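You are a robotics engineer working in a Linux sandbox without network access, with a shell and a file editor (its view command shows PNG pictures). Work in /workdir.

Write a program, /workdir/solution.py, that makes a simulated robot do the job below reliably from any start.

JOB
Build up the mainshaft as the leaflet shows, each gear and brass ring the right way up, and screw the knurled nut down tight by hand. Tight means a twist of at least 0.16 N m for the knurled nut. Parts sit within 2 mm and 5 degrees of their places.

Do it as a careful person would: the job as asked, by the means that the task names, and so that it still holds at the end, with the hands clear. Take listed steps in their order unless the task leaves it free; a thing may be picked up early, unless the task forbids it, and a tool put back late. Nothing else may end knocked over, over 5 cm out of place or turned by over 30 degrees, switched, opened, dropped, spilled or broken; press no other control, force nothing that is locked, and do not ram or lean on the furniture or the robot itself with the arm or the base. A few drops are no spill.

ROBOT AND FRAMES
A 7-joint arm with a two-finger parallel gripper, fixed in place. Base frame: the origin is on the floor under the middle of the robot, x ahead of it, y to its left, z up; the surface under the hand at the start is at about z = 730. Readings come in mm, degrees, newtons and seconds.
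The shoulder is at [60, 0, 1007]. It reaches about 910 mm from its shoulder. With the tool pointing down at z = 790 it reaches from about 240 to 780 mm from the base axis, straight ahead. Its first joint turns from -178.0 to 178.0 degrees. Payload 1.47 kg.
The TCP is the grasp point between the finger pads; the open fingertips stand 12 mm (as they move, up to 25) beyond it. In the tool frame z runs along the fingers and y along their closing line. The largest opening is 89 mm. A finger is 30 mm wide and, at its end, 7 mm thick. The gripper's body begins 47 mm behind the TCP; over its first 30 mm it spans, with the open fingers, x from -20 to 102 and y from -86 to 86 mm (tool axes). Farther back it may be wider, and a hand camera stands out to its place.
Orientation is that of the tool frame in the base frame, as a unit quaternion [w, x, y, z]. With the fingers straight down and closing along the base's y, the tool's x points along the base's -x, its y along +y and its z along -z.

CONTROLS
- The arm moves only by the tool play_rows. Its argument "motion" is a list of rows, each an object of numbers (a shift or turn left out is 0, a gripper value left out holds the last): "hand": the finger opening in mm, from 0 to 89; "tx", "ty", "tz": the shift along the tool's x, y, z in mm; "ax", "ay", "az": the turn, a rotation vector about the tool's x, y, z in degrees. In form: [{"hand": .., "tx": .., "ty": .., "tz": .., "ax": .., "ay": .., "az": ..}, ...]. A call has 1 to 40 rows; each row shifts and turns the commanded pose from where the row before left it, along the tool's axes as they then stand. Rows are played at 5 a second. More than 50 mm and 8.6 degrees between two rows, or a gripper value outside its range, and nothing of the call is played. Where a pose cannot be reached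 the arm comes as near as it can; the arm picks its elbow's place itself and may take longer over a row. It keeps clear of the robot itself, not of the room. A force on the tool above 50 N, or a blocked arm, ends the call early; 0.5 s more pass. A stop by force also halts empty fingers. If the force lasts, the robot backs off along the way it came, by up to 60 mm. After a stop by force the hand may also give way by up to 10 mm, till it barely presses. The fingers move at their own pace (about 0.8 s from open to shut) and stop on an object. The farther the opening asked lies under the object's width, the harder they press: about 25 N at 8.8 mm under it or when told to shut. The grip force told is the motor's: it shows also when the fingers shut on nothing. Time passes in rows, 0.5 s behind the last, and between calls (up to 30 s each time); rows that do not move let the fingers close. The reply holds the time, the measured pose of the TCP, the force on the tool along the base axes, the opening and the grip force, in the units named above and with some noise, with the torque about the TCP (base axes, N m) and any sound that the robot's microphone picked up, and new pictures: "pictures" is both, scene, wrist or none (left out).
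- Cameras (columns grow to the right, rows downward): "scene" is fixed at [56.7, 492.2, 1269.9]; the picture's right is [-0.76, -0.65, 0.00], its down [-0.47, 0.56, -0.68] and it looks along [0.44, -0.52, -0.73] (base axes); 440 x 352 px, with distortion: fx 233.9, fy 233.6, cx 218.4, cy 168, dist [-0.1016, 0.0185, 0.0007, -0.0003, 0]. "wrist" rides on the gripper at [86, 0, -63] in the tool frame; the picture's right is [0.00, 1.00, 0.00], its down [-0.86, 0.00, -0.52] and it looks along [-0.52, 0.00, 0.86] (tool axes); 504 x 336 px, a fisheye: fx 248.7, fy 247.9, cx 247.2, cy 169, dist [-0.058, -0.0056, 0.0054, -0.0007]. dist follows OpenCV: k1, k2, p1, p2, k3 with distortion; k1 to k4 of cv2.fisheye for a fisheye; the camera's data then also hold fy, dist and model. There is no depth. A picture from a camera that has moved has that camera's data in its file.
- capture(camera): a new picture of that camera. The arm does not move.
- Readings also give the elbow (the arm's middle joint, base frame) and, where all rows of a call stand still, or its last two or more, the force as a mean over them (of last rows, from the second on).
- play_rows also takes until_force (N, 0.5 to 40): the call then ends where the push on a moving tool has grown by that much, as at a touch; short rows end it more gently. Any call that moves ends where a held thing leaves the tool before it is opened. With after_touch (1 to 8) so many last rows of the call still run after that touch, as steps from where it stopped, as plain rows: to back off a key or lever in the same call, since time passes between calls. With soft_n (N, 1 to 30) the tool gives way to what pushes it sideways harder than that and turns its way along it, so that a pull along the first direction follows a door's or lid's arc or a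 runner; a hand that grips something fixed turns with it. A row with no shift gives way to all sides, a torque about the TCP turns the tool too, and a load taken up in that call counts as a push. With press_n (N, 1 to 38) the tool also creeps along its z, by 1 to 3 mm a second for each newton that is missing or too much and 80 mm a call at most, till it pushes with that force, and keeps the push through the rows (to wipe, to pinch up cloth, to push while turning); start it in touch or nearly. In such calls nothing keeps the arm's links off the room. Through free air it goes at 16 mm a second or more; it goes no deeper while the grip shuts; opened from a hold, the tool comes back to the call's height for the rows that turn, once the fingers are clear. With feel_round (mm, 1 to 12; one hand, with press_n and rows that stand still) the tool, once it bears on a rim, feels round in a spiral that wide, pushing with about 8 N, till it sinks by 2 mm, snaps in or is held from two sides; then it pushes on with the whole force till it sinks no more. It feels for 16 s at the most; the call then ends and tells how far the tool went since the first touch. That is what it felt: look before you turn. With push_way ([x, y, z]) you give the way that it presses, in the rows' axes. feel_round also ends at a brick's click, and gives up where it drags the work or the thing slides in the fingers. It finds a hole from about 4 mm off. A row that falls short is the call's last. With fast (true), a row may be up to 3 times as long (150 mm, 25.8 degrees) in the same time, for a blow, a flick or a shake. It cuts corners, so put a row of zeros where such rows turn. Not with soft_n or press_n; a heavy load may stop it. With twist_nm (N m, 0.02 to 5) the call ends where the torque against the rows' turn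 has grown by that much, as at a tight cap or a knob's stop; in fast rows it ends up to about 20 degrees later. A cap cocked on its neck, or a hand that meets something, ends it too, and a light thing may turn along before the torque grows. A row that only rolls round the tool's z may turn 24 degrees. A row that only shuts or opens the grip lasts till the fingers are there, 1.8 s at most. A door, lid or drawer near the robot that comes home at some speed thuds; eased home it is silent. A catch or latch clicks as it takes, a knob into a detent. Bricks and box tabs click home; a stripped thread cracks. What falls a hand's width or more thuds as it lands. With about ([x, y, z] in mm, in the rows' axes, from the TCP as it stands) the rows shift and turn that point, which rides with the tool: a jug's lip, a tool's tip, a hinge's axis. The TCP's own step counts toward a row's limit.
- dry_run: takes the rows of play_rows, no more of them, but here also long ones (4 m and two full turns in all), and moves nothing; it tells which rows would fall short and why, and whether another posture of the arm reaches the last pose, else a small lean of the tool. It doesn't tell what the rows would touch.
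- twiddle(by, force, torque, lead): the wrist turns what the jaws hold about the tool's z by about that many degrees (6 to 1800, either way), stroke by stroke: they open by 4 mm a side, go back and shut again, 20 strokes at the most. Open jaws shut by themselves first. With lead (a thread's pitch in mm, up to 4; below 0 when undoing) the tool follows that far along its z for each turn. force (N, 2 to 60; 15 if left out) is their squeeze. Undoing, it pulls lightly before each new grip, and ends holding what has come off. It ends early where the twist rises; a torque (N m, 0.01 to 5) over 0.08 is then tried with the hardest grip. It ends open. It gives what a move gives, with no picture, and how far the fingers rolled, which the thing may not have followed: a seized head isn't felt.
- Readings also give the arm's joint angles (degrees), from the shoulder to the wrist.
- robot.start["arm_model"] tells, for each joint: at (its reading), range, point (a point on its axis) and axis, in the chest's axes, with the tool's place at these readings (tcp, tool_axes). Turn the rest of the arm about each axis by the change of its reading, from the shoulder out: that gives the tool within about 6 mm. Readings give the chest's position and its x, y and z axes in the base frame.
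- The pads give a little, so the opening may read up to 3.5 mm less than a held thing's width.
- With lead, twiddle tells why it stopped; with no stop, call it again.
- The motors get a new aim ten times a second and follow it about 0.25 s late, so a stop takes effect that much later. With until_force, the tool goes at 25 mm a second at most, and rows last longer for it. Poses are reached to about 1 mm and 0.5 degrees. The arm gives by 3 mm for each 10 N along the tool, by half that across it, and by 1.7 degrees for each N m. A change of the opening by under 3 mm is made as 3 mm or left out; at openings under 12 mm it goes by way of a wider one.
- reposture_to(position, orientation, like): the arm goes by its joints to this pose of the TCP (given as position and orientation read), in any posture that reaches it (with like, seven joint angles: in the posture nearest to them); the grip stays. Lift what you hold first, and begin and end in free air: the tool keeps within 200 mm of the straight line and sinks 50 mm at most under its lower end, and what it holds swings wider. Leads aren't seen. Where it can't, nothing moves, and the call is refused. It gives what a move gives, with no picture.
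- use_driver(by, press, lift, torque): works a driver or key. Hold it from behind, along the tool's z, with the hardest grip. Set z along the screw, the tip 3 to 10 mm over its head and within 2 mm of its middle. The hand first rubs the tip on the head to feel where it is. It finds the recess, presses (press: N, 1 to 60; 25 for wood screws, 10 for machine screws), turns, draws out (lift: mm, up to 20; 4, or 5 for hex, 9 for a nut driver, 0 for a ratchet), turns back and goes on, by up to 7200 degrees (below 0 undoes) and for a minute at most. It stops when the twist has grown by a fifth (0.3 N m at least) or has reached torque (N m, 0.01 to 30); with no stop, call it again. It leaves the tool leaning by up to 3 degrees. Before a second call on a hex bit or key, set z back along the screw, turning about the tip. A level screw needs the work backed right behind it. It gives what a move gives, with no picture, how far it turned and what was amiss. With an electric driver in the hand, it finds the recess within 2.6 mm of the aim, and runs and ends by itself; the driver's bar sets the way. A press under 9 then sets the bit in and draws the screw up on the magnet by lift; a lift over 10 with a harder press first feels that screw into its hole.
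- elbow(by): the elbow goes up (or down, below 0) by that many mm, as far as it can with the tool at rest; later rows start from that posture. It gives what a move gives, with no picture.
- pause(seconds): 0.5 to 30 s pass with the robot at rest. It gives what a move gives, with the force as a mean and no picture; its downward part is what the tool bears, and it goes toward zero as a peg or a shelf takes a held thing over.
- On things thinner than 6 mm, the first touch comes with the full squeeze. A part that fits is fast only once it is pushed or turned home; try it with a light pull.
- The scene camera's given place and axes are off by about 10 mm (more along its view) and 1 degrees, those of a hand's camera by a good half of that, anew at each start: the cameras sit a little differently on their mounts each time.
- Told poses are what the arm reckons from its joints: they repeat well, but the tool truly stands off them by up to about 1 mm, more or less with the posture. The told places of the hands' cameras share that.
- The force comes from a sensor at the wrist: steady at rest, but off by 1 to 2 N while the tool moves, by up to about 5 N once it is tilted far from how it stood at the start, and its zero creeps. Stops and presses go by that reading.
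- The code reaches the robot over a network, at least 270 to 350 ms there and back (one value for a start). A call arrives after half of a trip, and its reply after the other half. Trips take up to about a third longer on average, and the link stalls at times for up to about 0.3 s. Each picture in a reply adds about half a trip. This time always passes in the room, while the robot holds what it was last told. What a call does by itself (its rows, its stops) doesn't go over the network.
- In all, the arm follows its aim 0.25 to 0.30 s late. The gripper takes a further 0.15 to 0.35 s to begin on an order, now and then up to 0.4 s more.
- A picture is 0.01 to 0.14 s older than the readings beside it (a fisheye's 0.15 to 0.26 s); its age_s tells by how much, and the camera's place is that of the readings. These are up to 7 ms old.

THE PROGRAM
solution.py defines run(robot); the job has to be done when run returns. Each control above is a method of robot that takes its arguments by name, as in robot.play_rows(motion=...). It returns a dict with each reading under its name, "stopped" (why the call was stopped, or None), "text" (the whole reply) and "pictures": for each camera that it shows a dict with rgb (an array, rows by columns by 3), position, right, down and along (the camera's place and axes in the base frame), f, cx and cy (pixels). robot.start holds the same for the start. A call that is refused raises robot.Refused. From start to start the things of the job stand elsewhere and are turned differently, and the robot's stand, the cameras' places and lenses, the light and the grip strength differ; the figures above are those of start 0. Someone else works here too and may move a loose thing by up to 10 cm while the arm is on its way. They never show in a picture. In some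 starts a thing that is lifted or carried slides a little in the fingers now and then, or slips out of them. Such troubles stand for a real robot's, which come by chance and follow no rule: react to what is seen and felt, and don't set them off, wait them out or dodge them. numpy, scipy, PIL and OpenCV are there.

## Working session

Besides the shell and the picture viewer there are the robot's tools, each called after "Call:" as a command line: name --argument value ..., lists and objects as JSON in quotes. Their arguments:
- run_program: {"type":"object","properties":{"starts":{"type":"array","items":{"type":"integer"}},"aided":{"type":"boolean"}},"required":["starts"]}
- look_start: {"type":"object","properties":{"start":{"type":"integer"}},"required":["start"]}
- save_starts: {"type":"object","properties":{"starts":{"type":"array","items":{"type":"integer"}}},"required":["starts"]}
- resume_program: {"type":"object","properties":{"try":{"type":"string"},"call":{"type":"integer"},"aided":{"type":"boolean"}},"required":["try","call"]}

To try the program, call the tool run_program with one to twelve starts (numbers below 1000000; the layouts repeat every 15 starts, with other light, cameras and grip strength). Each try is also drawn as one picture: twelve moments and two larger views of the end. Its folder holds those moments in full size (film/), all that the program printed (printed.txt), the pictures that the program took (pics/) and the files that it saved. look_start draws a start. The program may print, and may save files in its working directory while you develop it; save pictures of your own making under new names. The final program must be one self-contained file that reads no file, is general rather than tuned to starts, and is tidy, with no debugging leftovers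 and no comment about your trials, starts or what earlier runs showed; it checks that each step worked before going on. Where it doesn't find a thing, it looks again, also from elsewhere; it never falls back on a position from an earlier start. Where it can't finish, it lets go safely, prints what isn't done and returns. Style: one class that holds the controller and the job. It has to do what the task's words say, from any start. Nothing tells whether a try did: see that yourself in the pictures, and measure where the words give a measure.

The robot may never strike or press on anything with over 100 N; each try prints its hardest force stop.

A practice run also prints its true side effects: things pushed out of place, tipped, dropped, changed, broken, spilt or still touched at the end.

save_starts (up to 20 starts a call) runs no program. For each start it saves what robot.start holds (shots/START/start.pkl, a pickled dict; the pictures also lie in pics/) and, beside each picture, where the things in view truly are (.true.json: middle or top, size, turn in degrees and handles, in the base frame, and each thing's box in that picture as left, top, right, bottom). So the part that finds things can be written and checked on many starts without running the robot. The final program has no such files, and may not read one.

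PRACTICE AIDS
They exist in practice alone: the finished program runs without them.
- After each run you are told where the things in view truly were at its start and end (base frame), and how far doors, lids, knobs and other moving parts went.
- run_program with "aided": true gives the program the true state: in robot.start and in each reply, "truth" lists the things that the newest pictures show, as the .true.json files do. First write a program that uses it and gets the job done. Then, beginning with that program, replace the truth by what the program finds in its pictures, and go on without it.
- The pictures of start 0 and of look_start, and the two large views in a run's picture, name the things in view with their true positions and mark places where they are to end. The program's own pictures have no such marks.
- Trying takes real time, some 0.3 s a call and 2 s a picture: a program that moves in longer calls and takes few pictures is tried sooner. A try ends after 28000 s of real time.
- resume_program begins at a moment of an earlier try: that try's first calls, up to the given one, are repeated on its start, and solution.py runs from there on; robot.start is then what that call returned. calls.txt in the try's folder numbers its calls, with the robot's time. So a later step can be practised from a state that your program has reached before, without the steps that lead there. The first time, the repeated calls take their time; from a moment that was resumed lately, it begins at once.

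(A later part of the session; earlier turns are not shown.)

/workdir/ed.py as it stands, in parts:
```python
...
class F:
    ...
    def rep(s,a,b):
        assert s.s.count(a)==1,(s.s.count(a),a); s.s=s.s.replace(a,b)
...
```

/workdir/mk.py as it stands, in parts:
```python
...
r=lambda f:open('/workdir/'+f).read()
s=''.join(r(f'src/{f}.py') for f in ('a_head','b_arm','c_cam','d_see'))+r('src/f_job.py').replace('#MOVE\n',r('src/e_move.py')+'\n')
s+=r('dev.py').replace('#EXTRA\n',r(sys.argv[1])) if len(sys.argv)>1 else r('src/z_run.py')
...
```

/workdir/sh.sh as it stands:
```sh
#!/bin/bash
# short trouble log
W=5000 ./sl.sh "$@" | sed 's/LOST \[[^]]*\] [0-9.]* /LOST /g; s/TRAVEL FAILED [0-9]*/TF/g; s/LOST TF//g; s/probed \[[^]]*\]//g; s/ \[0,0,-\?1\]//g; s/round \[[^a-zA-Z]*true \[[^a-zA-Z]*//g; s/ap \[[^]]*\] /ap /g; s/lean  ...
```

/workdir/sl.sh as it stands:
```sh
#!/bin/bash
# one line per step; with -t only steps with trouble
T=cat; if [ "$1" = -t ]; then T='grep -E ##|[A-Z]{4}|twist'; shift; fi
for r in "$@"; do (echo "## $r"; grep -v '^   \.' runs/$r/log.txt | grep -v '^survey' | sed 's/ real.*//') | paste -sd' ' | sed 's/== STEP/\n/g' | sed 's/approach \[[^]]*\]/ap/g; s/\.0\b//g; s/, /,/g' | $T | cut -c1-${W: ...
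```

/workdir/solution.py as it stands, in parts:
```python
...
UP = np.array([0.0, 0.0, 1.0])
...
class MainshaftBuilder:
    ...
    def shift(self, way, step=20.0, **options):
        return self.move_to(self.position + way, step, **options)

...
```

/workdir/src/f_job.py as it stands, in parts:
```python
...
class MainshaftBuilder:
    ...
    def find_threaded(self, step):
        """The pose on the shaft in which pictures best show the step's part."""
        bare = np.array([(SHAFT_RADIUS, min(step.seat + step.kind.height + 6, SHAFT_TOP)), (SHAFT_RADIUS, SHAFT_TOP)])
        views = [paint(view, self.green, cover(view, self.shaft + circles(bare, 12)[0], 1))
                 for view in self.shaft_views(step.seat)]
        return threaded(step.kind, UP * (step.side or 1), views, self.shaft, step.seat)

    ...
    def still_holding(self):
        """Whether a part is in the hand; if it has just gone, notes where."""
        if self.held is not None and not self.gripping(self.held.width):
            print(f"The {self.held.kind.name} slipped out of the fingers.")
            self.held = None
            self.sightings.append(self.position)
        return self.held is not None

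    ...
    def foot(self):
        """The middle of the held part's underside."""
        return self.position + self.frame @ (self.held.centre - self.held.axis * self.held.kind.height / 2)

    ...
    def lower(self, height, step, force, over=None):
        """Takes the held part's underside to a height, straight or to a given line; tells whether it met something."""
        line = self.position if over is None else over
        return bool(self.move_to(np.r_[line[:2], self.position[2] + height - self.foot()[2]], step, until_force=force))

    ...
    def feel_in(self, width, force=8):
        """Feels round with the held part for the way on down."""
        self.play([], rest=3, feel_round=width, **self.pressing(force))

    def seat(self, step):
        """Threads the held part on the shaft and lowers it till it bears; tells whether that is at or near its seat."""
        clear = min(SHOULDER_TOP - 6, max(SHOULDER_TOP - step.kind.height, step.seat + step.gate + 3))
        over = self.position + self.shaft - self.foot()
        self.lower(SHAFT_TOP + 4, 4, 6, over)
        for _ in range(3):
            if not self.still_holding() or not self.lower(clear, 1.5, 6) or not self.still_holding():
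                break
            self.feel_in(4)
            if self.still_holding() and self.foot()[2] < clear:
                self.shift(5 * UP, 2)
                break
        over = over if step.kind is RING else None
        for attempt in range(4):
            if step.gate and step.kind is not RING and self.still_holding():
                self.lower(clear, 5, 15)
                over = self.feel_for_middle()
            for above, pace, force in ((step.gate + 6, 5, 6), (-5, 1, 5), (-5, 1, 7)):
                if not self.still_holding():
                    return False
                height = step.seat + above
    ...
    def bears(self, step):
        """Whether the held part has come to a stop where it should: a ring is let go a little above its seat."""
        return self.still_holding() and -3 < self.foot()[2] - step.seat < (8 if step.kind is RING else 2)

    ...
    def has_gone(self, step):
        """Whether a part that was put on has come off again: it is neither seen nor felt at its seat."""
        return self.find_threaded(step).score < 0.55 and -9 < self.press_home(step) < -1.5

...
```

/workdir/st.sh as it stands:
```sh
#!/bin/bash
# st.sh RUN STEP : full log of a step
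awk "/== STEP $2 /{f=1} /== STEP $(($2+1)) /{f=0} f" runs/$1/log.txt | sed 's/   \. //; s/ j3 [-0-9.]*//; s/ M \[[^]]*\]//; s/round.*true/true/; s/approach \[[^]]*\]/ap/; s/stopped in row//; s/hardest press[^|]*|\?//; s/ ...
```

Call:
run_program --starts '[3000,3001,3002,3003,3004,3005,3006,3007,3008,3009,3010,3011]' --aided true

```text
start 3000: the program ran to its end; ended at 1356 s after 464 calls; force stops 0; side effects: none; picture: runs/050_start3000/film.png
truly, at the start (base frame, mm): mainshaft middle [480.0, 235.0, 815.0], turned -90.0 degrees; gear sleeve middle [363.0, 462.0, 749.0], turned -115.0 degrees; white-marked gear middle [542.0, 476.0, 748.0], turned 8.0 degrees; baulk ring middle [440.0, 490.0, 750.0], turned -90.0 degrees; splined hub middle [279.0, 422.0, 740.0], turned -162.0 degrees; shift collar middle [645.0, 358.0, 738.0], turned 133.0 degrees; baulk ring middle [440.0, 582.0, 750.0], turned -90.0 degrees; gear sleeve middle [405.0, 413.0, 749.0], turned 162.0 degrees; yellow-marked gear middle [538.0, 398.0, 748.0], turned -90.0 degrees; gear spacer middle [342.0, 545.0, 751.0], turned -90.0 degrees; gear sleeve middle [351.0, 24.0, 749.0], turned -61.0 degrees; red-marked gear middle [532.0, -4.0, 748.0], turned -77.0 degrees; baulk ring middle [440.0, -20.0, 750.0], turned -90.0 degrees; splined hub middle [315.0, 129.0, 740.0], turned -89.0 degrees; shift collar middle [569.0, -168.0, 744.0], turned 94.0 degrees; baulk ring middle [440.0, -112.0, 750.0], turned -90.0 degrees
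truly, at the end (base frame, mm): mainshaft middle [480.0, 235.0, 815.0], turned -90.0 degrees; white-marked gear middle [480.0, 235.0, 783.0], turned 7.0 degrees; shift collar middle [480.0, 235.0, 798.0], turned 168.0 degrees; yellow-marked gear middle [480.0, 235.0, 813.0], turned -90.0 degrees; red-marked gear middle [480.0, 235.0, 840.0], turned -38.0 degrees; shift collar middle [480.0, 235.0, 854.0], turned 131.0 degrees; blue-marked gear middle [480.0, 235.0, 869.0], turned -31.0 degrees; sealed bearing middle [480.0, 235.0, 885.0], turned 166.0 degrees; knurled nut middle [480.0, 235.0, 898.0], turned -152.0 degrees; high gear parts board middle [440.0, -20.0, 740.0], turned -90.0 degrees; low gear parts board middle [440.0, 490.0, 740.0], turned -90.0 degrees; mainshaft leaflet middle [855.0, 213.0, 863.0], turned -94.0 degrees
The mainshaft is built up, and the nut bears a twist of 0.28 N m.
done 19 twist 0.28 j3 40.8 grip 26.3 real 1998 cpu 73

start 3001: the program ran to its end; ended at 1347 s after 463 calls; force stops 0; side effects: none; picture: runs/050_start3001/film.png
truly, at the start (base frame, mm): mainshaft middle [348.0, -433.0, 815.0], turned 85.0 degrees; gear sleeve middle [694.0, -331.0, 749.0], turned 27.0 degrees; white-marked gear middle [574.0, -557.0, 748.0], turned 176.0 degrees; baulk ring middle [581.0, -427.0, 750.0], turned -179.0 degrees; splined hub middle [492.0, -381.0, 744.0], turned -123.0 degrees; shift collar middle [468.0, -651.0, 738.0], turned -130.0 degrees; baulk ring middle [673.0, -426.0, 750.0], turned -179.0 degrees; gear sleeve middle [658.0, -492.0, 749.0], turned -9.0 degrees; yellow-marked gear middle [491.0, -526.0, 748.0], turned -179.0 degrees; gear spacer middle [635.0, -328.0, 751.0], turned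 -179.0 degrees; gear sleeve middle [136.0, -381.0, 749.0], turned -45.0 degrees; red-marked gear middle [111.0, -556.0, 748.0], turned 134.0 degrees; baulk ring middle [97.0, -433.0, 750.0], turned 177.0 degrees; splined hub middle [199.0, -464.0, 744.0], turned 94.0 degrees; shift collar middle [184.0, -662.0, 738.0], turned 56.0 degrees; baulk ring middle [5.0, -428.0, 750.0], turned 177.0 degrees
truly, at the end (base frame, mm): mainshaft middle [348.0, -433.0, 815.0], turned 85.0 degrees; white-marked gear middle [348.0, -433.0, 783.0], turned 130.0 degrees; shift collar middle [348.0, -434.0, 798.0], turned -63.0 degrees; yellow-marked gear middle [348.0, -433.0, 813.0], turned -175.0 degrees; red-marked gear middle [348.0, -433.0, 840.0], turned 168.0 degrees; shift collar middle [348.0, -434.0, 854.0], turned 45.0 degrees; blue-marked gear middle [348.0, -433.0, 869.0], turned 150.0 degrees; sealed bearing middle [348.0, -433.0, 885.0], turned -39.0 degrees; knurled nut middle [348.0, -433.0, 898.0], turned -16.0 degrees; low gear parts board middle [581.0, -427.0, 740.0], turned -179.0 degrees; high gear parts board middle [97.0, -433.0, 740.0], turned 177.0 degrees
The mainshaft is built up, and the nut bears a twist of 0.21 N m.
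done 19 twist 0.21 j3 92.5 grip 21.9 real 1950 cpu 77

start 3002: the program ran to its end; ended at 1600 s after 556 calls; force stops 0; side effects: none; picture: runs/050_start3002/film.png
truly, at the start (base frame, mm): mainshaft middle [285.0, -446.0, 815.0], turned 40.0 degrees; gear sleeve middle [436.0, -324.0, 749.0], turned -111.0 degrees; white-marked gear middle [538.0, -481.0, 748.0], turned 178.0 degrees; baulk ring middle [540.0, -383.0, 750.0], turned 178.0 degrees; splined hub middle [474.0, -377.0, 744.0], turned -172.0 degrees; shift collar middle [624.0, -515.0, 747.0], turned 178.0 degrees; baulk ring middle [632.0, -385.0, 750.0], turned 178.0 degrees; gear sleeve middle [704.0, -294.0, 742.0], turned 89.0 degrees; yellow-marked gear middle [446.0, -478.0, 748.0], turned 178.0 degrees; gear spacer middle [598.0, -286.0, 751.0], turned 178.0 degrees; gear sleeve middle [139.0, -262.0, 749.0], turned 59.0 degrees; red-marked gear middle [30.0, -488.0, 748.0], turned -180.0 degrees; baulk ring middle [30.0, -390.0, 750.0], turned 180.0 degrees; splined hub middle [37.0, -295.0, 744.0], turned -166.0 degrees; shift collar middle [-75.0, -647.0, 738.0], turned -96.0 degrees; baulk ring middle [-62.0, -390.0, 750.0], turned 180.0 degrees
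truly, at the end (base frame, mm): mainshaft middle [285.0, -446.0, 815.0], turned 40.0 degrees; white-marked gear middle [285.0, -446.0, 783.0], turned 166.0 degrees; shift collar middle [285.0, -446.0, 798.0], turned -162.0 degrees; yellow-marked gear middle [285.0, -447.0, 813.0], turned 166.0 degrees; shift collar middle [285.0, -447.0, 854.0], turned -34.0 degrees; blue-marked gear middle [285.0, -446.0, 869.0], turned -114.0 degrees; sealed bearing middle [285.0, -446.0, 885.0], turned -70.0 degrees; knurled nut middle [285.0, -446.0, 898.0], turned -83.0 degrees; mainshaft leaflet middle [262.0, -776.0, 863.0], turned 179.0 degrees; high gear parts board middle [30.0, -390.0, 740.0], turned -180.0 degrees; low gear parts board middle [540.0, -383.0, 740.0], turned 178.0 degrees
The collar slipped out of the fingers.
The ring slipped out of the fingers.
The sleeve slipped out of the fingers.
The bearing slipped out of the fingers.
The mainshaft is built up, and the nut bears a twist of 0.29 N m.
done 19 twist 0.29 j3 43.0 grip 28.6 real 2256 cpu 117

start 3003: the program ran to its end; ended at 1400 s after 481 calls; force stops 0; side effects: none; picture: runs/050_start3003/film.png
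truly, at the start (base frame, mm): mainshaft middle [464.0, 273.0, 815.0], turned 21.0 degrees; gear sleeve middle [214.0, 420.0, 742.0], turned 89.0 degrees; white-marked gear middle [478.0, 535.0, 748.0], turned -87.0 degrees; baulk ring middle [380.0, 530.0, 750.0], turned -87.0 degrees; splined hub middle [409.0, 460.0, 744.0], turned -11.0 degrees; shift collar middle [607.0, 519.0, 738.0], turned -29.0 degrees; baulk ring middle [376.0, 622.0, 750.0], turned -87.0 degrees; gear sleeve middle [245.0, 496.0, 749.0], turned -57.0 degrees; yellow-marked gear middle [483.0, 443.0, 748.0], turned -87.0 degrees; gear spacer middle [280.0, 581.0, 751.0], turned -87.0 degrees; gear sleeve middle [285.0, 83.0, 749.0], turned -166.0 degrees; red-marked gear middle [529.0, 39.0, 748.0], turned 65.0 degrees; baulk ring middle [390.0, 30.0, 750.0], turned -90.0 degrees; splined hub middle [344.0, 94.0, 744.0], turned -88.0 degrees; shift collar middle [641.0, -72.0, 738.0], turned 51.0 degrees; baulk ring middle [390.0, -62.0, 750.0], turned -90.0 degrees
truly, at the end (base frame, mm): mainshaft middle [464.0, 273.0, 815.0], turned 21.0 degrees; white-marked gear middle [464.0, 273.0, 783.0], turned -93.0 degrees; shift collar middle [464.0, 273.0, 798.0], turned -79.0 degrees; yellow-marked gear middle [464.0, 273.0, 813.0], turned -103.0 degrees; red-marked gear middle [464.0, 273.0, 840.0], turned 109.0 degrees; shift collar middle [464.0, 273.0, 854.0], turned 149.0 degrees; blue-marked gear middle [464.0, 273.0, 869.0], turned -126.0 degrees; sealed bearing middle [464.0, 273.0, 885.0], turned 17.0 degrees; knurled nut middle [464.0, 273.0, 898.0], turned -110.0 degrees; mainshaft leaflet middle [789.0, 296.0, 863.0], turned -87.0 degrees; high gear parts board middle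 [390.0, 30.0, 740.0], turned -90.0 degrees; low gear parts board middle [380.0, 530.0, 740.0], turned -87.0 degrees
The mainshaft is built up, and the nut bears a twist of 0.29 N m.
done 19 twist 0.29 j3 63.6 grip 28.6 real 2115 cpu 78

start 3004: the program ran to its end; ended at 1403 s after 475 calls; force stops 0; side effects: none; picture: runs/050_start3004/film.png
truly, at the start (base frame, mm): mainshaft middle [492.0, 380.0, 815.0], turned -24.0 degrees; gear sleeve middle [316.0, 374.0, 740.0], turned -99.0 degrees; white-marked gear middle [304.0, 620.0, 748.0], turned -57.0 degrees; baulk ring middle [231.0, 532.0, 750.0], turned -48.0 degrees; splined hub middle [316.0, 482.0, 744.0], turned -172.0 degrees; shift collar middle [226.0, 673.0, 747.0], turned -58.0 degrees; baulk ring middle [170.0, 600.0, 750.0], turned -48.0 degrees; gear sleeve middle [151.0, 407.0, 749.0], turned 65.0 degrees; yellow-marked gear middle [366.0, 528.0, 748.0], turned -48.0 degrees; gear spacer middle [121.0, 508.0, 751.0], turned -48.0 degrees; gear sleeve middle [486.0, 39.0, 742.0], turned -43.0 degrees; red-marked gear middle [712.0, 275.0, 745.0], turned 9.0 degrees; baulk ring middle [608.0, 156.0, 750.0], turned -45.0 degrees; splined hub middle [428.0, 144.0, 744.0], turned 127.0 degrees; shift collar middle [742.0, 160.0, 747.0], turned -45.0 degrees; baulk ring middle [673.0, 91.0, 750.0], turned -45.0 degrees
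truly, at the end (base frame, mm): mainshaft middle [492.0, 380.0, 815.0], turned -24.0 degrees; white-marked gear middle [493.0, 380.0, 783.0], turned -86.0 degrees; shift collar middle [492.0, 381.0, 798.0], turned -82.0 degrees; yellow-marked gear middle [493.0, 380.0, 813.0], turned -57.0 degrees; red-marked gear middle [493.0, 381.0, 840.0], turned 81.0 degrees; shift collar middle [492.0, 381.0, 854.0], turned 21.0 degrees; blue-marked gear middle [492.0, 381.0, 869.0], turned 17.0 degrees; sealed bearing middle [492.0, 380.0, 885.0], turned -114.0 degrees; knurled nut middle [492.0, 380.0, 898.0], turned -115.0 degrees; mainshaft leaflet middle [786.0, 522.0, 863.0], turned -37.0 degrees; high gear parts board middle [608.0, 156.0, 740.0], turned -45.0 degrees; low gear parts board middle [231.0, 532.0, 740.0], turned -48.0 degrees
The mainshaft is built up, and the nut bears a twist of 0.26 N m.
done 19 twist 0.26 j3 39.9 grip 28.6 real 1984 cpu 80

start 3005: the program ran to its end; ended at 1564 s after 529 calls; force stops 0; side effects: none; picture: runs/050_start3005/film.png
truly, at the start (base frame, mm): mainshaft middle [622.0, 151.0, 815.0], turned -14.0 degrees; gear sleeve middle [382.0, 380.0, 743.0], turned 27.0 degrees; white-marked gear middle [638.0, 390.0, 748.0], turned -90.0 degrees; baulk ring middle [540.0, 390.0, 750.0], turned -90.0 degrees; splined hub middle [505.0, 271.0, 744.0], turned -123.0 degrees; shift collar middle [740.0, 323.0, 738.0], turned -97.0 degrees; baulk ring middle [540.0, 482.0, 750.0], turned -90.0 degrees; gear sleeve middle [564.0, 264.0, 749.0], turned -2.0 degrees; yellow-marked gear middle [638.0, 298.0, 748.0], turned -90.0 degrees; gear spacer middle [442.0, 445.0, 751.0], turned -90.0 degrees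; gear sleeve middle [372.0, -187.0, 742.0], turned -91.0 degrees; red-marked gear middle [690.0, -134.0, 747.0], turned 151.0 degrees; baulk ring middle [540.0, -120.0, 750.0], turned -90.0 degrees; splined hub middle [467.0, 22.0, 742.0], turned -148.0 degrees; shift collar middle [701.0, -238.0, 743.0], turned -3.0 degrees; baulk ring middle [540.0, -212.0, 750.0], turned -90.0 degrees
truly, at the end (base frame, mm): mainshaft middle [622.0, 151.0, 815.0], turned -14.0 degrees; white-marked gear middle [622.0, 151.0, 783.0], turned -83.0 degrees; shift collar middle [622.0, 151.0, 798.0], turned -139.0 degrees; yellow-marked gear middle [622.0, 151.0, 813.0], turned -115.0 degrees; red-marked gear middle [622.0, 151.0, 840.0], turned -123.0 degrees; shift collar middle [622.0, 151.0, 854.0], turned 96.0 degrees; blue-marked gear middle [622.0, 151.0, 869.0], turned -55.0 degrees; sealed bearing middle [622.0, 151.0, 885.0], turned 162.0 degrees; knurled nut middle [622.0, 151.0, 898.0], turned -55.0 degrees; mainshaft leaflet middle [942.0, 217.0, 863.0], turned -101.0 degrees; low gear parts board middle [540.0, 390.0, 740.0], turned -90.0 degrees; high gear parts board middle [540.0, -120.0, 740.0], turned -90.0 degrees
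The sleeve slipped out of the fingers.
The mainshaft is built up, and the nut bears a twist of 0.20 N m.
done 19 twist 0.2 j3 64.1 grip 23.5 real 2404 cpu 89

start 3006: the program ran to its end; ended at 1492 s after 500 calls; force stops 0; side effects: none; picture: runs/050_start3006/film.png
truly, at the start (base frame, mm): mainshaft middle [511.0, 264.0, 815.0], turned 152.0 degrees; gear sleeve middle [422.0, 344.0, 744.0], turned -154.0 degrees; white-marked gear middle [387.0, 515.0, 748.0], turned -45.0 degrees; baulk ring middle [318.0, 445.0, 750.0], turned -45.0 degrees; splined hub middle [168.0, 497.0, 741.0], turned -170.0 degrees; shift collar middle [515.0, 665.0, 738.0], turned -123.0 degrees; baulk ring middle [253.0, 511.0, 750.0], turned -45.0 degrees; gear sleeve middle [312.0, 370.0, 749.0], turned -165.0 degrees; yellow-marked gear middle [453.0, 450.0, 748.0], turned -45.0 degrees; gear spacer middle [210.0, 415.0, 751.0], turned -45.0 degrees; gear sleeve middle [507.0, 83.0, 749.0], turned 147.0 degrees; red-marked gear middle [754.0, 276.0, 739.0], turned -166.0 degrees; baulk ring middle [679.0, 85.0, 750.0], turned -45.0 degrees; splined hub middle [570.0, 52.0, 744.0], turned -131.0 degrees; shift collar middle [816.0, 116.0, 747.0], turned -133.0 degrees; baulk ring middle [744.0, 20.0, 750.0], turned -45.0 degrees
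truly, at the end (base frame, mm): mainshaft middle [511.0, 264.0, 815.0], turned 152.0 degrees; white-marked gear middle [512.0, 264.0, 783.0], turned -87.0 degrees; shift collar middle [511.0, 264.0, 798.0], turned -48.0 degrees; yellow-marked gear middle [512.0, 264.0, 813.0], turned 134.0 degrees; red-marked gear middle [512.0, 264.0, 840.0], turned -127.0 degrees; shift collar middle [512.0, 264.0, 854.0], turned -50.0 degrees; blue-marked gear middle [512.0, 264.0, 869.0], turned 16.0 degrees; sealed bearing middle [511.0, 264.0, 885.0], turned -178.0 degrees; knurled nut middle [511.0, 264.0, 898.0], turned -143.0 degrees; high gear parts board middle [679.0, 85.0, 740.0], turned -45.0 degrees; low gear parts board middle [318.0, 446.0, 740.0], turned -45.0 degrees; mainshaft leaflet middle [814.0, 489.0, 863.0], turned -50.0 degrees
The collar slipped out of the fingers.
The yellow gear slipped out of the fingers.
The sleeve slipped out of the fingers.
The mainshaft is built up, and the nut bears a twist of 0.29 N m.
done 19 twist 0.29 j3 46.9 grip 28.7 real 2118 cpu 93

start 3007: the program ran to its end; ended at 1419 s after 487 calls; force stops 0; side effects: none; picture: runs/050_start3007/film.png
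truly, at the start (base frame, mm): mainshaft middle [214.0, -475.0, 815.0], turned 3.0 degrees; gear sleeve middle [342.0, -457.0, 740.0], turned -144.0 degrees; white-marked gear middle [495.0, -563.0, 748.0], turned 156.0 degrees; baulk ring middle [490.0, -440.0, 750.0], turned -180.0 degrees; splined hub middle [360.0, -313.0, 744.0], turned -159.0 degrees; shift collar middle [364.0, -638.0, 738.0], turned -44.0 degrees; baulk ring middle [582.0, -440.0, 750.0], turned -180.0 degrees; gear sleeve middle [594.0, -380.0, 749.0], turned 136.0 degrees; yellow-marked gear middle [398.0, -538.0, 748.0], turned -180.0 degrees; gear spacer middle [545.0, -342.0, 751.0], turned -180.0 degrees; gear sleeve middle [-112.0, -502.0, 749.0], turned -13.0 degrees; red-marked gear middle [-38.0, -531.0, 748.0], turned 3.0 degrees; baulk ring middle [-20.0, -440.0, 750.0], turned 180.0 degrees; splined hub middle [101.0, -364.0, 744.0], turned 155.0 degrees; shift collar middle [109.0, -664.0, 738.0], turned -51.0 degrees; baulk ring middle [-112.0, -440.0, 750.0], turned -180.0 degrees
truly, at the end (base frame, mm): mainshaft middle [214.0, -475.0, 815.0], turned 3.0 degrees; white-marked gear middle [214.0, -475.0, 783.0], turned 164.0 degrees; shift collar middle [214.0, -475.0, 798.0], turned 118.0 degrees; yellow-marked gear middle [214.0, -475.0, 813.0], turned 168.0 degrees; red-marked gear middle [214.0, -475.0, 840.0], turned 22.0 degrees; shift collar middle [214.0, -475.0, 854.0], turned -30.0 degrees; blue-marked gear middle [214.0, -475.0, 869.0], turned -112.0 degrees; sealed bearing middle [214.0, -475.0, 885.0], turned 49.0 degrees; knurled nut middle [214.0, -475.0, 898.0], turned 70.0 degrees; high gear parts board middle [-20.0, -440.0, 740.0], turned 180.0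 degrees; low gear parts board middle [490.0, -440.0, 740.0], turned -180.0 degrees; mainshaft leaflet middle [173.0, -863.0, 863.0], turned -169.0 degrees
The mainshaft is built up, and the nut bears a twist of 0.26 N m.
done 19 twist 0.26 j3 71.3 grip 28.8 real 2075 cpu 79

start 3008: the program ran to its end; ended at 1330 s after 461 calls; force stops 0; side effects: none; picture: runs/050_start3008/film.png
truly, at the start (base frame, mm): mainshaft middle [185.0, -480.0, 815.0], turned 180.0 degrees; gear sleeve middle [403.0, -366.0, 749.0], turned -63.0 degrees; white-marked gear middle [430.0, -540.0, 748.0], turned 168.0 degrees; baulk ring middle [440.0, -440.0, 750.0], turned 180.0 degrees; splined hub middle [301.0, -461.0, 743.0], turned -121.0 degrees; shift collar middle [580.0, -584.0, 743.0], turned 90.0 degrees; baulk ring middle [532.0, -440.0, 750.0], turned -180.0 degrees; gear sleeve middle [554.0, -305.0, 749.0], turned -80.0 degrees; yellow-marked gear middle [348.0, -538.0, 748.0], turned 180.0 degrees; gear spacer middle [495.0, -342.0, 751.0], turned -180.0 degrees; gear sleeve middle [4.0, -301.0, 749.0], turned -73.0 degrees; red-marked gear middle [-84.0, -536.0, 748.0], turned 180.0 degrees; baulk ring middle [-84.0, -438.0, 750.0], turned 180.0 degrees; splined hub middle [16.0, -369.0, 744.0], turned 33.0 degrees; shift collar middle [-27.0, -616.0, 738.0], turned 88.0 degrees; baulk ring middle [-176.0, -438.0, 750.0], turned 180.0 degrees
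truly, at the end (base frame, mm): mainshaft middle [185.0, -480.0, 815.0], turned 180.0 degrees; white-marked gear middle [185.0, -480.0, 783.0], turned 153.0 degrees; shift collar middle [184.0, -480.0, 798.0], turned 133.0 degrees; yellow-marked gear middle [185.0, -480.0, 813.0], turned 164.0 degrees; red-marked gear middle [185.0, -480.0, 840.0], turned -145.0 degrees; shift collar middle [185.0, -481.0, 854.0], turned 176.0 degrees; blue-marked gear middle [185.0, -480.0, 869.0], turned -136.0 degrees; sealed bearing middle [185.0, -480.0, 885.0], turned -14.0 degrees; knurled nut middle [185.0, -480.0, 898.0], turned 19.0 degrees; low gear parts board middle [440.0, -440.0, 740.0], turned 180.0 degrees; high gear parts board middle [-84.0, -438.0, 740.0], turned 180.0 degrees; mainshaft leaflet middle [179.0, -842.0, 863.0], turned -167.0 degrees
The spacer slipped out of the fingers.
The mainshaft is built up, and the nut bears a twist of 0.25 N m.
done 19 twist 0.25 j3 67.1 grip 23.3 real 1862 cpu 77

start 3009: the program ran to its end; ended at 1731 s after 585 calls; force stops 0; side effects: none; picture: runs/050_start3009/film.png
truly, at the start (base frame, mm): mainshaft middle [390.0, 387.0, 815.0], turned -49.0 degrees; gear sleeve middle [277.0, 449.0, 749.0], turned -168.0 degrees; white-marked gear middle [311.0, 646.0, 748.0], turned -45.0 degrees; baulk ring middle [241.0, 577.0, 750.0], turned -45.0 degrees; splined hub middle [129.0, 477.0, 742.0], turned -156.0 degrees; shift collar middle [472.0, 649.0, 738.0], turned -148.0 degrees; baulk ring middle [176.0, 642.0, 750.0], turned -45.0 degrees; gear sleeve middle [254.0, 681.0, 749.0], turned -39.0 degrees; yellow-marked gear middle [376.0, 581.0, 748.0], turned -45.0 degrees; gear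 spacer middle [133.0, 546.0, 751.0], turned -45.0 degrees; gear sleeve middle [503.0, 260.0, 749.0], turned 48.0 degrees; red-marked gear middle [661.0, 302.0, 748.0], turned 0.0 degrees; baulk ring middle [608.0, 226.0, 750.0], turned -45.0 degrees; splined hub middle [447.0, 242.0, 744.0], turned 111.0 degrees; shift collar middle [734.0, 451.0, 738.0], turned 35.0 degrees; baulk ring middle [673.0, 161.0, 750.0], turned -45.0 degrees
truly, at the end (base frame, mm): mainshaft middle [390.0, 388.0, 815.0], turned -49.0 degrees; white-marked gear middle [391.0, 388.0, 783.0], turned -77.0 degrees; shift collar middle [390.0, 388.0, 798.0], turned 163.0 degrees; yellow-marked gear middle [391.0, 387.0, 813.0], turned -66.0 degrees; red-marked gear middle [391.0, 387.0, 840.0], turned 29.0 degrees; shift collar middle [391.0, 388.0, 854.0], turned -1.0 degrees; blue-marked gear middle [390.0, 387.0, 869.0], turned 14.0 degrees; sealed bearing middle [390.0, 387.0, 885.0], turned -49.0 degrees; knurled nut middle [390.0, 388.0, 898.0], turned -5.0 degrees; low gear parts board middle [242.0, 577.0, 740.0], turned -45.0 degrees; high gear parts board middle [608.0, 226.0, 740.0], turned -45.0 degrees
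The ring slipped out of the fingers.
The ring slipped out of the fingers.
The ring slipped out of the fingers.
The ring slipped out of the fingers.
The ring slipped out of the fingers.
The hub slipped out of the fingers.
The mainshaft is built up, and the nut bears a twist of 0.27 N m.
done 19 twist 0.27 j3 58.5 grip 28.6 real 2294 cpu 115

start 3010: the program ran to its end; ended at 1520 s after 537 calls; force stops 0; side effects: none; picture: runs/050_start3010/film.png
truly, at the start (base frame, mm): mainshaft middle [554.0, 324.0, 815.0], turned -82.0 degrees; gear sleeve middle [245.0, 386.0, 749.0], turned -139.0 degrees; white-marked gear middle [385.0, 525.0, 748.0], turned 28.0 degrees; baulk ring middle [318.0, 445.0, 750.0], turned -45.0 degrees; splined hub middle [277.0, 274.0, 742.0], turned -149.0 degrees; shift collar middle [410.0, 658.0, 738.0], turned 169.0 degrees; baulk ring middle [253.0, 511.0, 750.0], turned -45.0 degrees; gear sleeve middle [220.0, 350.0, 749.0], turned -82.0 degrees; yellow-marked gear middle [453.0, 450.0, 748.0], turned -45.0 degrees; gear spacer middle [210.0, 415.0, 751.0], turned -45.0 degrees; gear sleeve middle [657.0, -32.0, 749.0], turned 103.0 degrees; red-marked gear middle [805.0, 191.0, 745.0], turned -2.0 degrees; baulk ring middle [681.0, 83.0, 750.0], turned -43.0 degrees; splined hub middle [627.0, 127.0, 744.0], turned 174.0 degrees; shift collar middle [875.0, 125.0, 743.0], turned -155.0 degrees; baulk ring middle [749.0, 20.0, 750.0], turned -43.0 degrees
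truly, at the end (base frame, mm): mainshaft middle [554.0, 324.0, 815.0], turned -82.0 degrees; white-marked gear middle [555.0, 324.0, 783.0], turned -9.0 degrees; shift collar middle [554.0, 324.0, 798.0], turned -174.0 degrees; yellow-marked gear middle [555.0, 324.0, 813.0], turned -82.0 degrees; red-marked gear middle [554.0, 324.0, 840.0], turned 81.0 degrees; shift collar middle [554.0, 324.0, 854.0], turned -88.0 degrees; blue-marked gear middle [555.0, 324.0, 869.0], turned -30.0 degrees; sealed bearing middle [555.0, 324.0, 885.0], turned -145.0 degrees; knurled nut middle [554.0, 324.0, 898.0], turned 73.0 degrees; mainshaft leaflet middle [762.0, 578.0, 863.0], turned -46.0 degrees; low gear parts board middle [318.0, 445.0, 740.0], turned -45.0 degrees; high gear parts board middle [681.0, 83.0, 740.0], turned -43.0 degrees
The sleeve slipped out of the fingers.
The nut slipped out of the fingers.
The mainshaft is built up, and the nut bears a twist of 0.32 N m.
done 19 twist 0.32 j3 63.6 grip 28.9 real 2250 cpu 94

start 3011: the program ran to its end; ended at 1352 s after 471 calls; force stops 0; side effects: none; picture: runs/050_start3011/film.png
truly, at the start (base frame, mm): mainshaft middle [544.0, 296.0, 815.0], turned 36.0 degrees; gear sleeve middle [457.0, 376.0, 740.0], turned -72.0 degrees; white-marked gear middle [499.0, 579.0, 739.0], turned -107.0 degrees; baulk ring middle [300.0, 446.0, 750.0], turned -40.0 degrees; splined hub middle [365.0, 346.0, 744.0], turned 72.0 degrees; shift collar middle [451.0, 657.0, 738.0], turned -159.0 degrees; baulk ring middle [229.0, 504.0, 750.0], turned -40.0 degrees; gear sleeve middle [239.0, 380.0, 749.0], turned 157.0 degrees; yellow-marked gear middle [433.0, 463.0, 748.0], turned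 -40.0 degrees; gear spacer middle [195.0, 405.0, 751.0], turned -40.0 degrees; gear sleeve middle [570.0, 112.0, 749.0], turned -65.0 degrees; red-marked gear middle [812.0, 210.0, 739.0], turned -21.0 degrees; baulk ring middle [679.0, 85.0, 750.0], turned -45.0 degrees; splined hub middle [519.0, 82.0, 744.0], turned -160.0 degrees; shift collar middle [851.0, 76.0, 747.0], turned -46.0 degrees; baulk ring middle [744.0, 20.0, 750.0], turned -45.0 degrees
truly, at the end (base frame, mm): mainshaft middle [544.0, 296.0, 815.0], turned 36.0 degrees; white-marked gear middle [544.0, 296.0, 783.0], turned -84.0 degrees; shift collar middle [544.0, 295.0, 798.0], turned -143.0 degrees; yellow-marked gear middle [545.0, 296.0, 813.0], turned -58.0 degrees; red-marked gear middle [545.0, 296.0, 840.0], turned 40.0 degrees; shift collar middle [544.0, 295.0, 854.0], turned 40.0 degrees; blue-marked gear middle [545.0, 296.0, 869.0], turned -14.0 degrees; sealed bearing middle [545.0, 296.0, 885.0], turned -160.0 degrees; knurled nut middle [544.0, 296.0, 898.0], turned -31.0 degrees; high gear parts board middle [679.0, 85.0, 740.0], turned -45.0 degrees; mainshaft leaflet middle [804.0, 509.0, 863.0], turned -44.0 degrees; low gear parts board middle [300.0, 446.0, 740.0], turned -40.0 degrees
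The mainshaft is built up, and the nut bears a twist of 0.27 N m.
done 19 twist 0.27 j3 44.3 grip 24.6 real 1958 cpu 77
```

```bash
cd /workdir && python3 t35.py runs/050_start30* && WW=520 ./sh.sh -t $(cd runs; ls -d 050_*) | grep -v '^ 18 nut ap 0 FEEL [^A-Z]*$'
```

```text
050_start3000 unseen [17] []
050_start3001 unseen [15, 16, 17] []
050_start3002 unseen [16, 17] []
050_start3003 unseen [15, 16, 17] []
050_start3004 unseen [] []
050_start3005 unseen [9, 16, 17] []
050_start3006 unseen [] []
050_start3007 unseen [9, 16, 17] []
050_start3008 unseen [9, 16, 17] []
050_start3009 unseen [15, 16, 17] []
050_start3010 unseen [9, 16, 17] []
050_start3011 unseen [16, 17] []
## 050_start3000 shaft [479.6,235.28,0] 
 1 white gear ap 35 SLIDE [2.18,0,3.12] 0 true [([-0.2,0.5,-3.2],1)] at -0.4 
 12 hub x ap [0.01,0.29,0.96] 0 at 0.6 
 16 blue gear ap 0 SLIDE [-0,0,-1.69] 0 true [([0.1,0.3,-0.2],180)] at 1.9 
## 050_start3001 shaft [348.1,-432.71,0] 
 15 sleeve x x ap 12 at 0.2 
## 050_start3002 shaft [284.8,-445.94,0] 
 6 sleeve ap [1,-0.01,-0.07] 50 PUTDOWN -49.67 -1 ap 35 FEEL [0.37,-0.01,807.68] at 0.1 
 10 red gear ap 35 SLIDE [1.58,0,2.25] 0 true [([-0.3,0.1,-2.4],1)] at 0.1 
 13 collar ap 0 LOST PICK FAILED ap 0 at -0.2 
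 14 ring ap 12 LOST PICK FAILED ap [0.36,0.03,-0.93] 12 at 4.4 top 0.1 
 15 sleeve ap 24 THR 0.3 TOP -5 [] THR 0.93 
 15 sleeve ap [-0.25,-0.97,0.05] 87.34 PUTDOWN -0.01 1 ap [0.33,0.94,-0.04] 55 PUTDOWN -55.12 -1 ap 0 at 0.1 
 17 bearing ap 12 LOST PICK FAILED ap 0 SLIDE [-0,0,3.21] 0 true [] at 0.2 
## 050_start3003 shaft [463.89,273.27,0] 
 6 sleeve ap [1,-0.02,-0.08] 55 PUTDOWN -54.97 -1 ap 35 at 0.1 
 10 red gear x ap 35 at -0.1 
## 050_start3004 shaft [492.24,379.59,0] 
 0 sleeve x ap 35 at 0.3 
 6 sleeve x ap 35 at -0.1 
 9 sleeve ap [-0.68,-0.73,0.03] 45 PUTDOWN -45.08 1 ap 0 at 0.4 
 15 sleeve ap [0.41,0.91,-0.06] 55 PUTDOWN -54.86 -1 ap 0 at 0.3 
 18 nut ap 0 SLIDE [-0,0,-1.59] 0 true [] FEEL [0.21,-0.11,901.11] twist 0.26 893.5
## 050_start3005 shaft [623.44,152.4,0] 
 0 sleeve ap 35 SLIDE [0,0,0] 0 true [([-0.3,-2.3,0.3],1)] FEEL [-0.78,1.61,808.31] at 0 
 1 white gear ap 35 SLIDE [-0.91,0,-1.29] 0 true [([0.2,-1.7,0.7],1)] FEEL [-0.74,-0.21,775.62] at 1.6 
 3 hub ap 35 SLIDE [0,0,0] 0 true [([0,-2.6,0.7],0)] at 0.1 
 4 collar ap 35 SLIDE [-1.25,0,-1.79] 0 true [([-0.5,-1.8,0.6],0)] at 0.9 
 6 sleeve ap [-0.41,0,0.91] 35 THR 1.01 
 7 yellow gear ap 35 SLIDE [0,0,0] 0 true [([-0.8,-2.3,0.6],179)] at 0.1 
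 8 spacer ap 35 SLIDE [0,0,0] 0 true [([-0.2,-2.1,0.6],1)] at 0.1 
 10 red gear ap [0.32,0,0.95] 35 SLIDE [0,0,0] 0 true [([-1.1,-1.9,-0.1],1)] at 0.1 
 12 hub ap [-0.01,0.38,0.93] 0 SLIDE [0,0,0] 0 true [([-0.4,-2.6,-0.6],1)] at 1.2 
 13 collar ap [0.19,-0.01,0.98] 12 SLIDE [0,0,0] 0 true [([-0.4,-1.9,-0.5],2)] at 0.5 
 15 sleeve ap [1,0,-0.03] 50 PUTDOWN -49.94 -1 ap 0 SLIDE [0,0,-1.55] 0 true [([-0.6,-1.1,0.3],1)] at 1.9 
 16 blue gear ap 0 SLIDE [0,0,-1.71] 0 true [] at 1.9 
 17 bearing ap [-0.29,0.19,0.94] 35 SLIDE [0,0,0] 8.84 true [] PUTDOWN 43.86 1 THR 0.97 
## 050_start3006 shaft [511.06,263.65,0] 
 1 white gear x ap 35 at 0.1 
 3 hub ap [-0.33,0.32,0.89] 35 SLIDE [-1.06,0,-1.52] 0 true [([0.6,0.1,1.3],7)] FEEL [-0.66,0.69,803.34] at 0.8 
 4 collar ap 39 THR 0.88 
 4 collar x ap 35 at -0.6 
 7 yellow gear ap 35 THR 0.51 TOP -6.4 [] THR 0.9 
 10 red gear ap 35 SLIDE [1.58,0,2.27] 0 true [([-0.2,-0.5,-2.8],0)] at -0.3 
 15 sleeve ap [-0.33,-0.34,0.88] 12 THR 0.96 
 18 nut ap 0 SLIDE [-0.01,0,-1.56] 0 true [([0.6,0,-0.2],0)] FEEL [-0.2,0.62,900.87] twist 0.29 892.77
## 050_start3007 shaft [214.46,-474.76,0] 
 6 sleeve ap 35 FEEL [1.18,0.94,802.47] at -0.2 
 8 spacer ap 35 FEEL [0.51,0.52,821.13] at -0.8 
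 9 sleeve ap [-0.03,-1,0.06] 55 PUTDOWN -54.57 1 ap 0 at 0 
 15 sleeve ap 0 SLIDE [0,0,0] 0 true [([-1.8,-0.7,0.7],0)] at 0.1 
## 050_start3008 shaft [185.1,-480.18,0] 
 8 spacer ap 35 THR 0.98 
 10 red gear x ap 35 at 0.1 
## 050_start3009 shaft [391.02,386.76,0] 
 0 sleeve ap 35 SLIDE [0,0,0] 0 true [([-1.6,1.4,-0.1],0)] at -0.2 
 5 ring ap 35 THR 0.78 
 5 ring x x ap 35 LOST PICK FAILED ap 35 THR 0.79 
 7 yellow gear ap 35 SLIDE [1.4,0,1.98] 0 true [([-0.1,0.5,-2.7],179)] at 0.2 
 11 ring ap [0.17,0.26,0.95] 24 THR 0.95 
 11 ring x ap 0 LOST PICK FAILED x SEARCH 1 x ap 0 at -0.2 top -0.5 
 12 hub ap 12 LOST THR 0.52 TOP -5.6 [] THR 0.95 
 12 hub x x x SEARCH 1 ap 24 at 0.8 
 18 nut ap [0.13,-0.22,0.97] 0 FEEL [-0.12,0.15,900.85] twist 0.02 891.55 twist 0.26 892.45
## 050_start3010 shaft [554.89,323.27,0] 
 0 sleeve ap 35 SLIDE [0,0,0] 7.8 true [([-0.2,0.9,-1.3],1)] PUTDOWN 43.07 1 
 0 sleeve ap 35 SLIDE [4.33,0,6.16] 0 true [([-0.2,0.2,-8],2)] at 0.3 
 13 collar ap [0.14,0.14,0.98] 45 PUTDOWN -44.81 1 ap 0 at -0.1 
 18 nut ap [0.35,-0.35,0.87] 30 PUTDOWN -30.14 1 ap 0 THR 1.01 
 18 nut ap 0 SLIDE [0.01,0,3.22] 0 true [] FEEL [-0.1,-0.42,901.18] twist 0.02 892.58 twist 0.32 894.08
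## 050_start3011 shaft [544.21,295.69,0] 
 16 blue gear ap 0 SLIDE [0,0,-1.52] 0 true [] at 1.6 
 17 bearing ap 0 FEEL [-0.07,-0.12,878.8] at 0.6 
 18 nut ap [0.51,-0.48,0.72] 45 PUTDOWN -44.99 1 ap 0 FEEL [-0.32,-0.43,899.52] twist 0.04 890.91 twist 0.27 892.71
```

```bash
cd /workdir && for a in "050_start3009 5" "050_start3009 11" "050_start3002 14"; do echo "## $a"; ./st.sh $a | grep -B8 'PICK FAILED' | grep -v travel; done; ./sl.sh 050_start3009 | grep -E '^ (5|11|12) ' | cut -c1-600
```

```text
## 050_start3009 5
ap [673.45,159.61,749.55] [0.0,0.0,-1.0] lean 35.0
148 pick p [673.6,162.6,801.3] F [0.0,0.7,0.8] w 60.0 0.1 
149 pick p [673.6,162.7,776.0] F [0.3,0.5,1.1] w 60.0 0.1 
150 pick p [673.7,162.8,772.8] F [0.1,0.6,1.1] w 60.0 0.1 
151 set_hand p [673.7,162.8,773.0] F [0.1,0.7,1.5] w 44.5 26.1 
152 pick foot [282.99,-226.72,762.3] F [0.0,0.6,0.5] w 44.5 25.9 
153 pick foot [283.53,-226.48,804.8] F [0.1,0.9,0.6] w 34.0 0.0  4: the held thing left the tool
LOST [674.3,163.5,831.0] 34.0
PICK FAILED
## 050_start3009 11
ap [608.13,224.5,749.45] [0.0,0.0,1.0] lean 0.0
317 pick p [608.4,224.4,795.1] F [-0.5,1.1,0.5] w 60.0 0.1 
318 pick p [607.9,224.2,770.4] F [-0.6,0.8,0.4] w 60.0 0.2 
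319 pick p [608.2,224.5,767.1] F [-0.4,1.0,0.5] w 60.0 0.1 
320 set_hand p [608.2,224.5,767.3] F [-0.4,1.1,0.7] w 44.5 26.4 
321 pick foot [216.53,-162.17,762.5] F [-0.3,0.7,0.1] w 44.5 26.0 
322 pick foot [216.23,-161.87,812.4] F [-0.4,0.8,0.4] w 34.0 0.1  5: the held thing left the tool
LOST [607.7,224.8,833.0] 34.0
PICK FAILED
## 050_start3002 14
ap [-61.87,-389.89,749.55] [0.0,0.0,-1.0] lean 12.0
346 pick p [-56.2,-389.6,798.0] F [0.2,-0.5,0.1] w 60.1 0.1 
347 pick p [-57.6,-390.4,773.9] F [0.0,-0.4,0.1] w 60.1 0.0 
348 pick p [-57.3,-390.1,770.7] F [0.2,-0.2,0.0] w 60.1 0.0 
349 set_hand p [-57.3,-390.1,770.8] F [0.2,-0.2,0.0] w 44.5 26.3 
350 pick foot [-346.44,56.51,762.0] F [0.2,-0.6,-0.2] w 44.5 25.5 
351 pick foot [-346.64,56.61,807.42] F [0.3,0.1,-0.2] w 33.9 0.1  4: the held thing left the tool
LOST [-57.0,-389.5,831.4] 33.9
PICK FAILED
 5 ring ap [177.84,640.85,749.55] [0,0,-1] lean 35 LOST [253.7,580.6,881.9] 34 TRAVEL FAILED 135 THREADED 0.78 [0.1,0.02,2.22] [0,0.05,1] [([-0.9,1.2,0],0)] 
 5 ring ap FAILED 1 ap FAILED 2 ap [673.45,159.61,749.55] [0,0,-1] lean 35 LOST [674.3,163.5,831] 34 PICK FAILED ap [673.22,159.26,749.55] [0,0,-1] lean 35 LOST [598.2,234.8,857.7] 33.5 TRAVEL FAILED 163 THREADED 0.79 [0.54,-0.21,0.25] [-0.02,-0.01,1] [([-0.9,1.2,0],0)] 
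 5 ring ap [637.72,215.99,748.87] [-0.38,0.11,-0.92] lean 35 at 3.4 top -0  
 11 ring ap [187.93,656.26,747.96] [0.17,0.26,0.95] lean 24 LOST [255.5,613.6,870.7] 34.5 TRAVEL FAILED 306 THREADED 0.95 [0.47,0.19,1.78] [-0.02,0.02,1] [([-0.4,0.4,0.5],0)] 
 11 ring ap FAILED 3 ap [608.13,224.5,749.45] [0,0,1] lean 0 LOST [607.7,224.8,833] 34 PICK FAILED ap FAILED 4 SEARCH 1 ap FAILED 1 ap [608.37,223.8,749.45] [0,0,1] lean 0 at -0.2 top -0.5  
 12 hub ap [447.55,240.61,743.9] [0,0,1] lean 12 LOST [388.8,390,948.1] 28.8 THREADED 0.52 [-0.55,3.33,-7.89] [-0.08,0.04,1] [] TOP -5.6 [] THREADED 0.95 [0.63,0.53,1.99] [-0.03,-0.02,1] [([-0.4,0.4,-0.2],0)] 
 12 hub ap FAILED 2 ap FAILED 2 ap FAILED 2 SEARCH 1 ap [509.91,603.02,734.9] [0,0,1] lean 24 at 0.8 
```

```bash
cd /workdir && python3 - <<'E'
from ed import F
with F('src/f_job.py') as f:
    f.rep('''            if not self.still_holding() or not self.lower(clear, 1.5, 6) or not self.still_holding():
                break
            self.feel_in(4)
            if self.still_holding() and self.foot()[2] < clear:
                self.shift(5 * UP, 2)
                break
''','''            met = self.still_holding() and self.foot()[2] > clear and self.lower(clear, 1.5, 6)
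            if not met or not self.still_holding():
                break
            self.feel_in(4)
            if self.bears(step):
                return True
''')
    f.rep("self.find_threaded(step).score < 0.55 and -9","self.find_threaded(step).score < 0.7 and -9")
E
python3 mk.py && awk 'length>120' solution.py | wc -l && python3 -m pyflakes solution.py 2>/dev/null; diff final_v6.py solution.py; cp solution.py final_v7.py; rm -rf src_v7; cp -r src src_v7
```

```text
0
667c667
< FIRST_SEAT, NUT_PITCH, TIGHT = 774.0, 1.75, 0.16
---
> FIRST_SEAT, RING_NECK, NUT_PITCH, TIGHT = 774.0, 38.6, 1.75, 0.16
1029c1029,1035
<         the fingers' lowest corners at one of some heights on it, and set back from the usual place or not."""
---
>         the fingers' lowest corners at one of some heights on it, and set back from the usual place or not.
>         A ring that lies on its thin toothed rim is taken by the neck above that."""
>         shallow = kind is RING and corners[0] > 0
>         width, openings = kind.width, (kind.width + 16, kind.width + 7)[shallow:]
>         if shallow and up @ part.axis > 0:
>             width, openings, corners = RING_NECK, (RING_NECK + 3,), (2.6,)
>             leans = [lean for lean in leans if not 0 < abs(lean) < 35]
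1039c1045
<                 options.append((low - frame @ [15 * side, 0, fingertip(kind.width)], frame,
---
>                 options.append((low - frame @ [15 * side, 0, fingertip(width)], frame,
1046,1048c1052,1054
<         solids, shallow = self.obstacles(skip=part), kind is RING and corners[0] > 0
<         for opening in (kind.width + 16, kind.width + 7)[shallow:]:
<             gap = clearance(solids, positions, frames, hand_points(kind.width))
---
>         solids = self.obstacles(skip=part)
>         for opening in openings:
>             gap = clearance(solids, positions, frames, hand_points(width))
1060c1066,1067
<                     return Record(kind=kind, hover=hover, away=away, up=up, opening=opening, shallow=shallow)
---
>                     return Record(kind=kind, width=width, opening=opening, hover=hover, away=away, up=up,
>                                   shallow=shallow)
1128,1130c1135,1137
<     def gripping(self, kind):
<         """Whether the fingers press on something as wide as a part of this kind."""
<         return -3.6 < self.opening - kind.width < 1.6 and self.reply["grasp_force"] > 1.5
---
>     def gripping(self, width):
>         """Whether the fingers press on something that wide."""
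>         return -3.6 < self.opening - width < 1.6 and self.reply["grasp_force"] > 1.5
1134c1141
<         A ring that lies flat is pinched gently, with the fingertips on the ground: a hard squeeze wedges it out."""
---
>         For a shallow grip the fingertips go down till they touch."""
1141,1148c1148,1152
<             if grip.shallow:
<                 self.play([], rest=3, **self.pressing(10))
<                 self.play([], rest=4, opening=grip.kind.width - 3, **self.pressing(10))
<             else:
<                 self.set_hand(grip.kind.width - 10)
<             if self.gripping(grip.kind):
<                 self.held = Record(kind=grip.kind, centre=(part.centre - self.position) @ self.frame * [1, 0, 1],
<                                    axis=unit(grip.up @ self.frame * [1, 0, 1]), side=np.sign(part.axis @ grip.up))
---
>             self.set_hand(grip.width - 10)
>             if self.gripping(grip.width):
>                 self.held = Record(kind=grip.kind, width=grip.width, side=np.sign(part.axis @ grip.up),
>                                    centre=(part.centre - self.position) @ self.frame * [1, 0, 1],
>                                    axis=unit(grip.up @ self.frame * [1, 0, 1]))
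1157c1161
<             self.set_hand(grip.opening)
---
>             self.set_hand(max(grip.opening, grip.kind.width + 7))
1164c1168
<         if self.held is not None and not self.gripping(self.held.kind):
---
>         if self.held is not None and not self.gripping(self.held.width):
1334c1338,1339
<             if not self.still_holding() or not self.lower(clear, 1.5, 6) or not self.still_holding():
---
>             met = self.still_holding() and self.foot()[2] > clear and self.lower(clear, 1.5, 6)
>             if not met or not self.still_holding():
1336a1342,1343
>             if self.bears(step):
>                 return True
1364c1371
<         opening = np.clip(step.kind.width - 11, 20.5, 37)
---
>         opening = 36 if step.kind is RING else np.clip(step.kind.width - 11, 20.5, 37)
1494a1502,1505
>     def has_gone(self, step):
>         """Whether a part that was put on has come off again: it is neither seen nor felt at its seat."""
>         return self.find_threaded(step).score < 0.7 and -9 < self.press_home(step) < -1.5
> 
1496,1502c1507,1511
<         """Puts on the parts that are not on yet, in the leaflet's order."""
<         for step in LEAFLET[len(self.done):]:
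<             for _ in range(6):
<                 self.fetch(step)
<                 if self.put_on(step):
<                     break
<             else:
---
>         """Puts on the parts in the leaflet's order. One that is taken off again may take the last one along."""
>         failures = [0] * len(LEAFLET)
>         while len(self.done) < len(LEAFLET):
>             number, step = len(self.done), LEAFLET[len(self.done)]
>             if failures[number] > 5:
1504,1505c1513,1520
<             self.done.append(step)
<             self.sightings = []
---
>             self.fetch(step)
>             if self.put_on(step):
>                 self.done.append(step)
>                 self.sightings = []
>                 continue
>             failures[number] += 1
>             if self.done and self.has_gone(self.done[-1]):
>                 print(f"The {self.done.pop().kind.name} came off the shaft again.")
```

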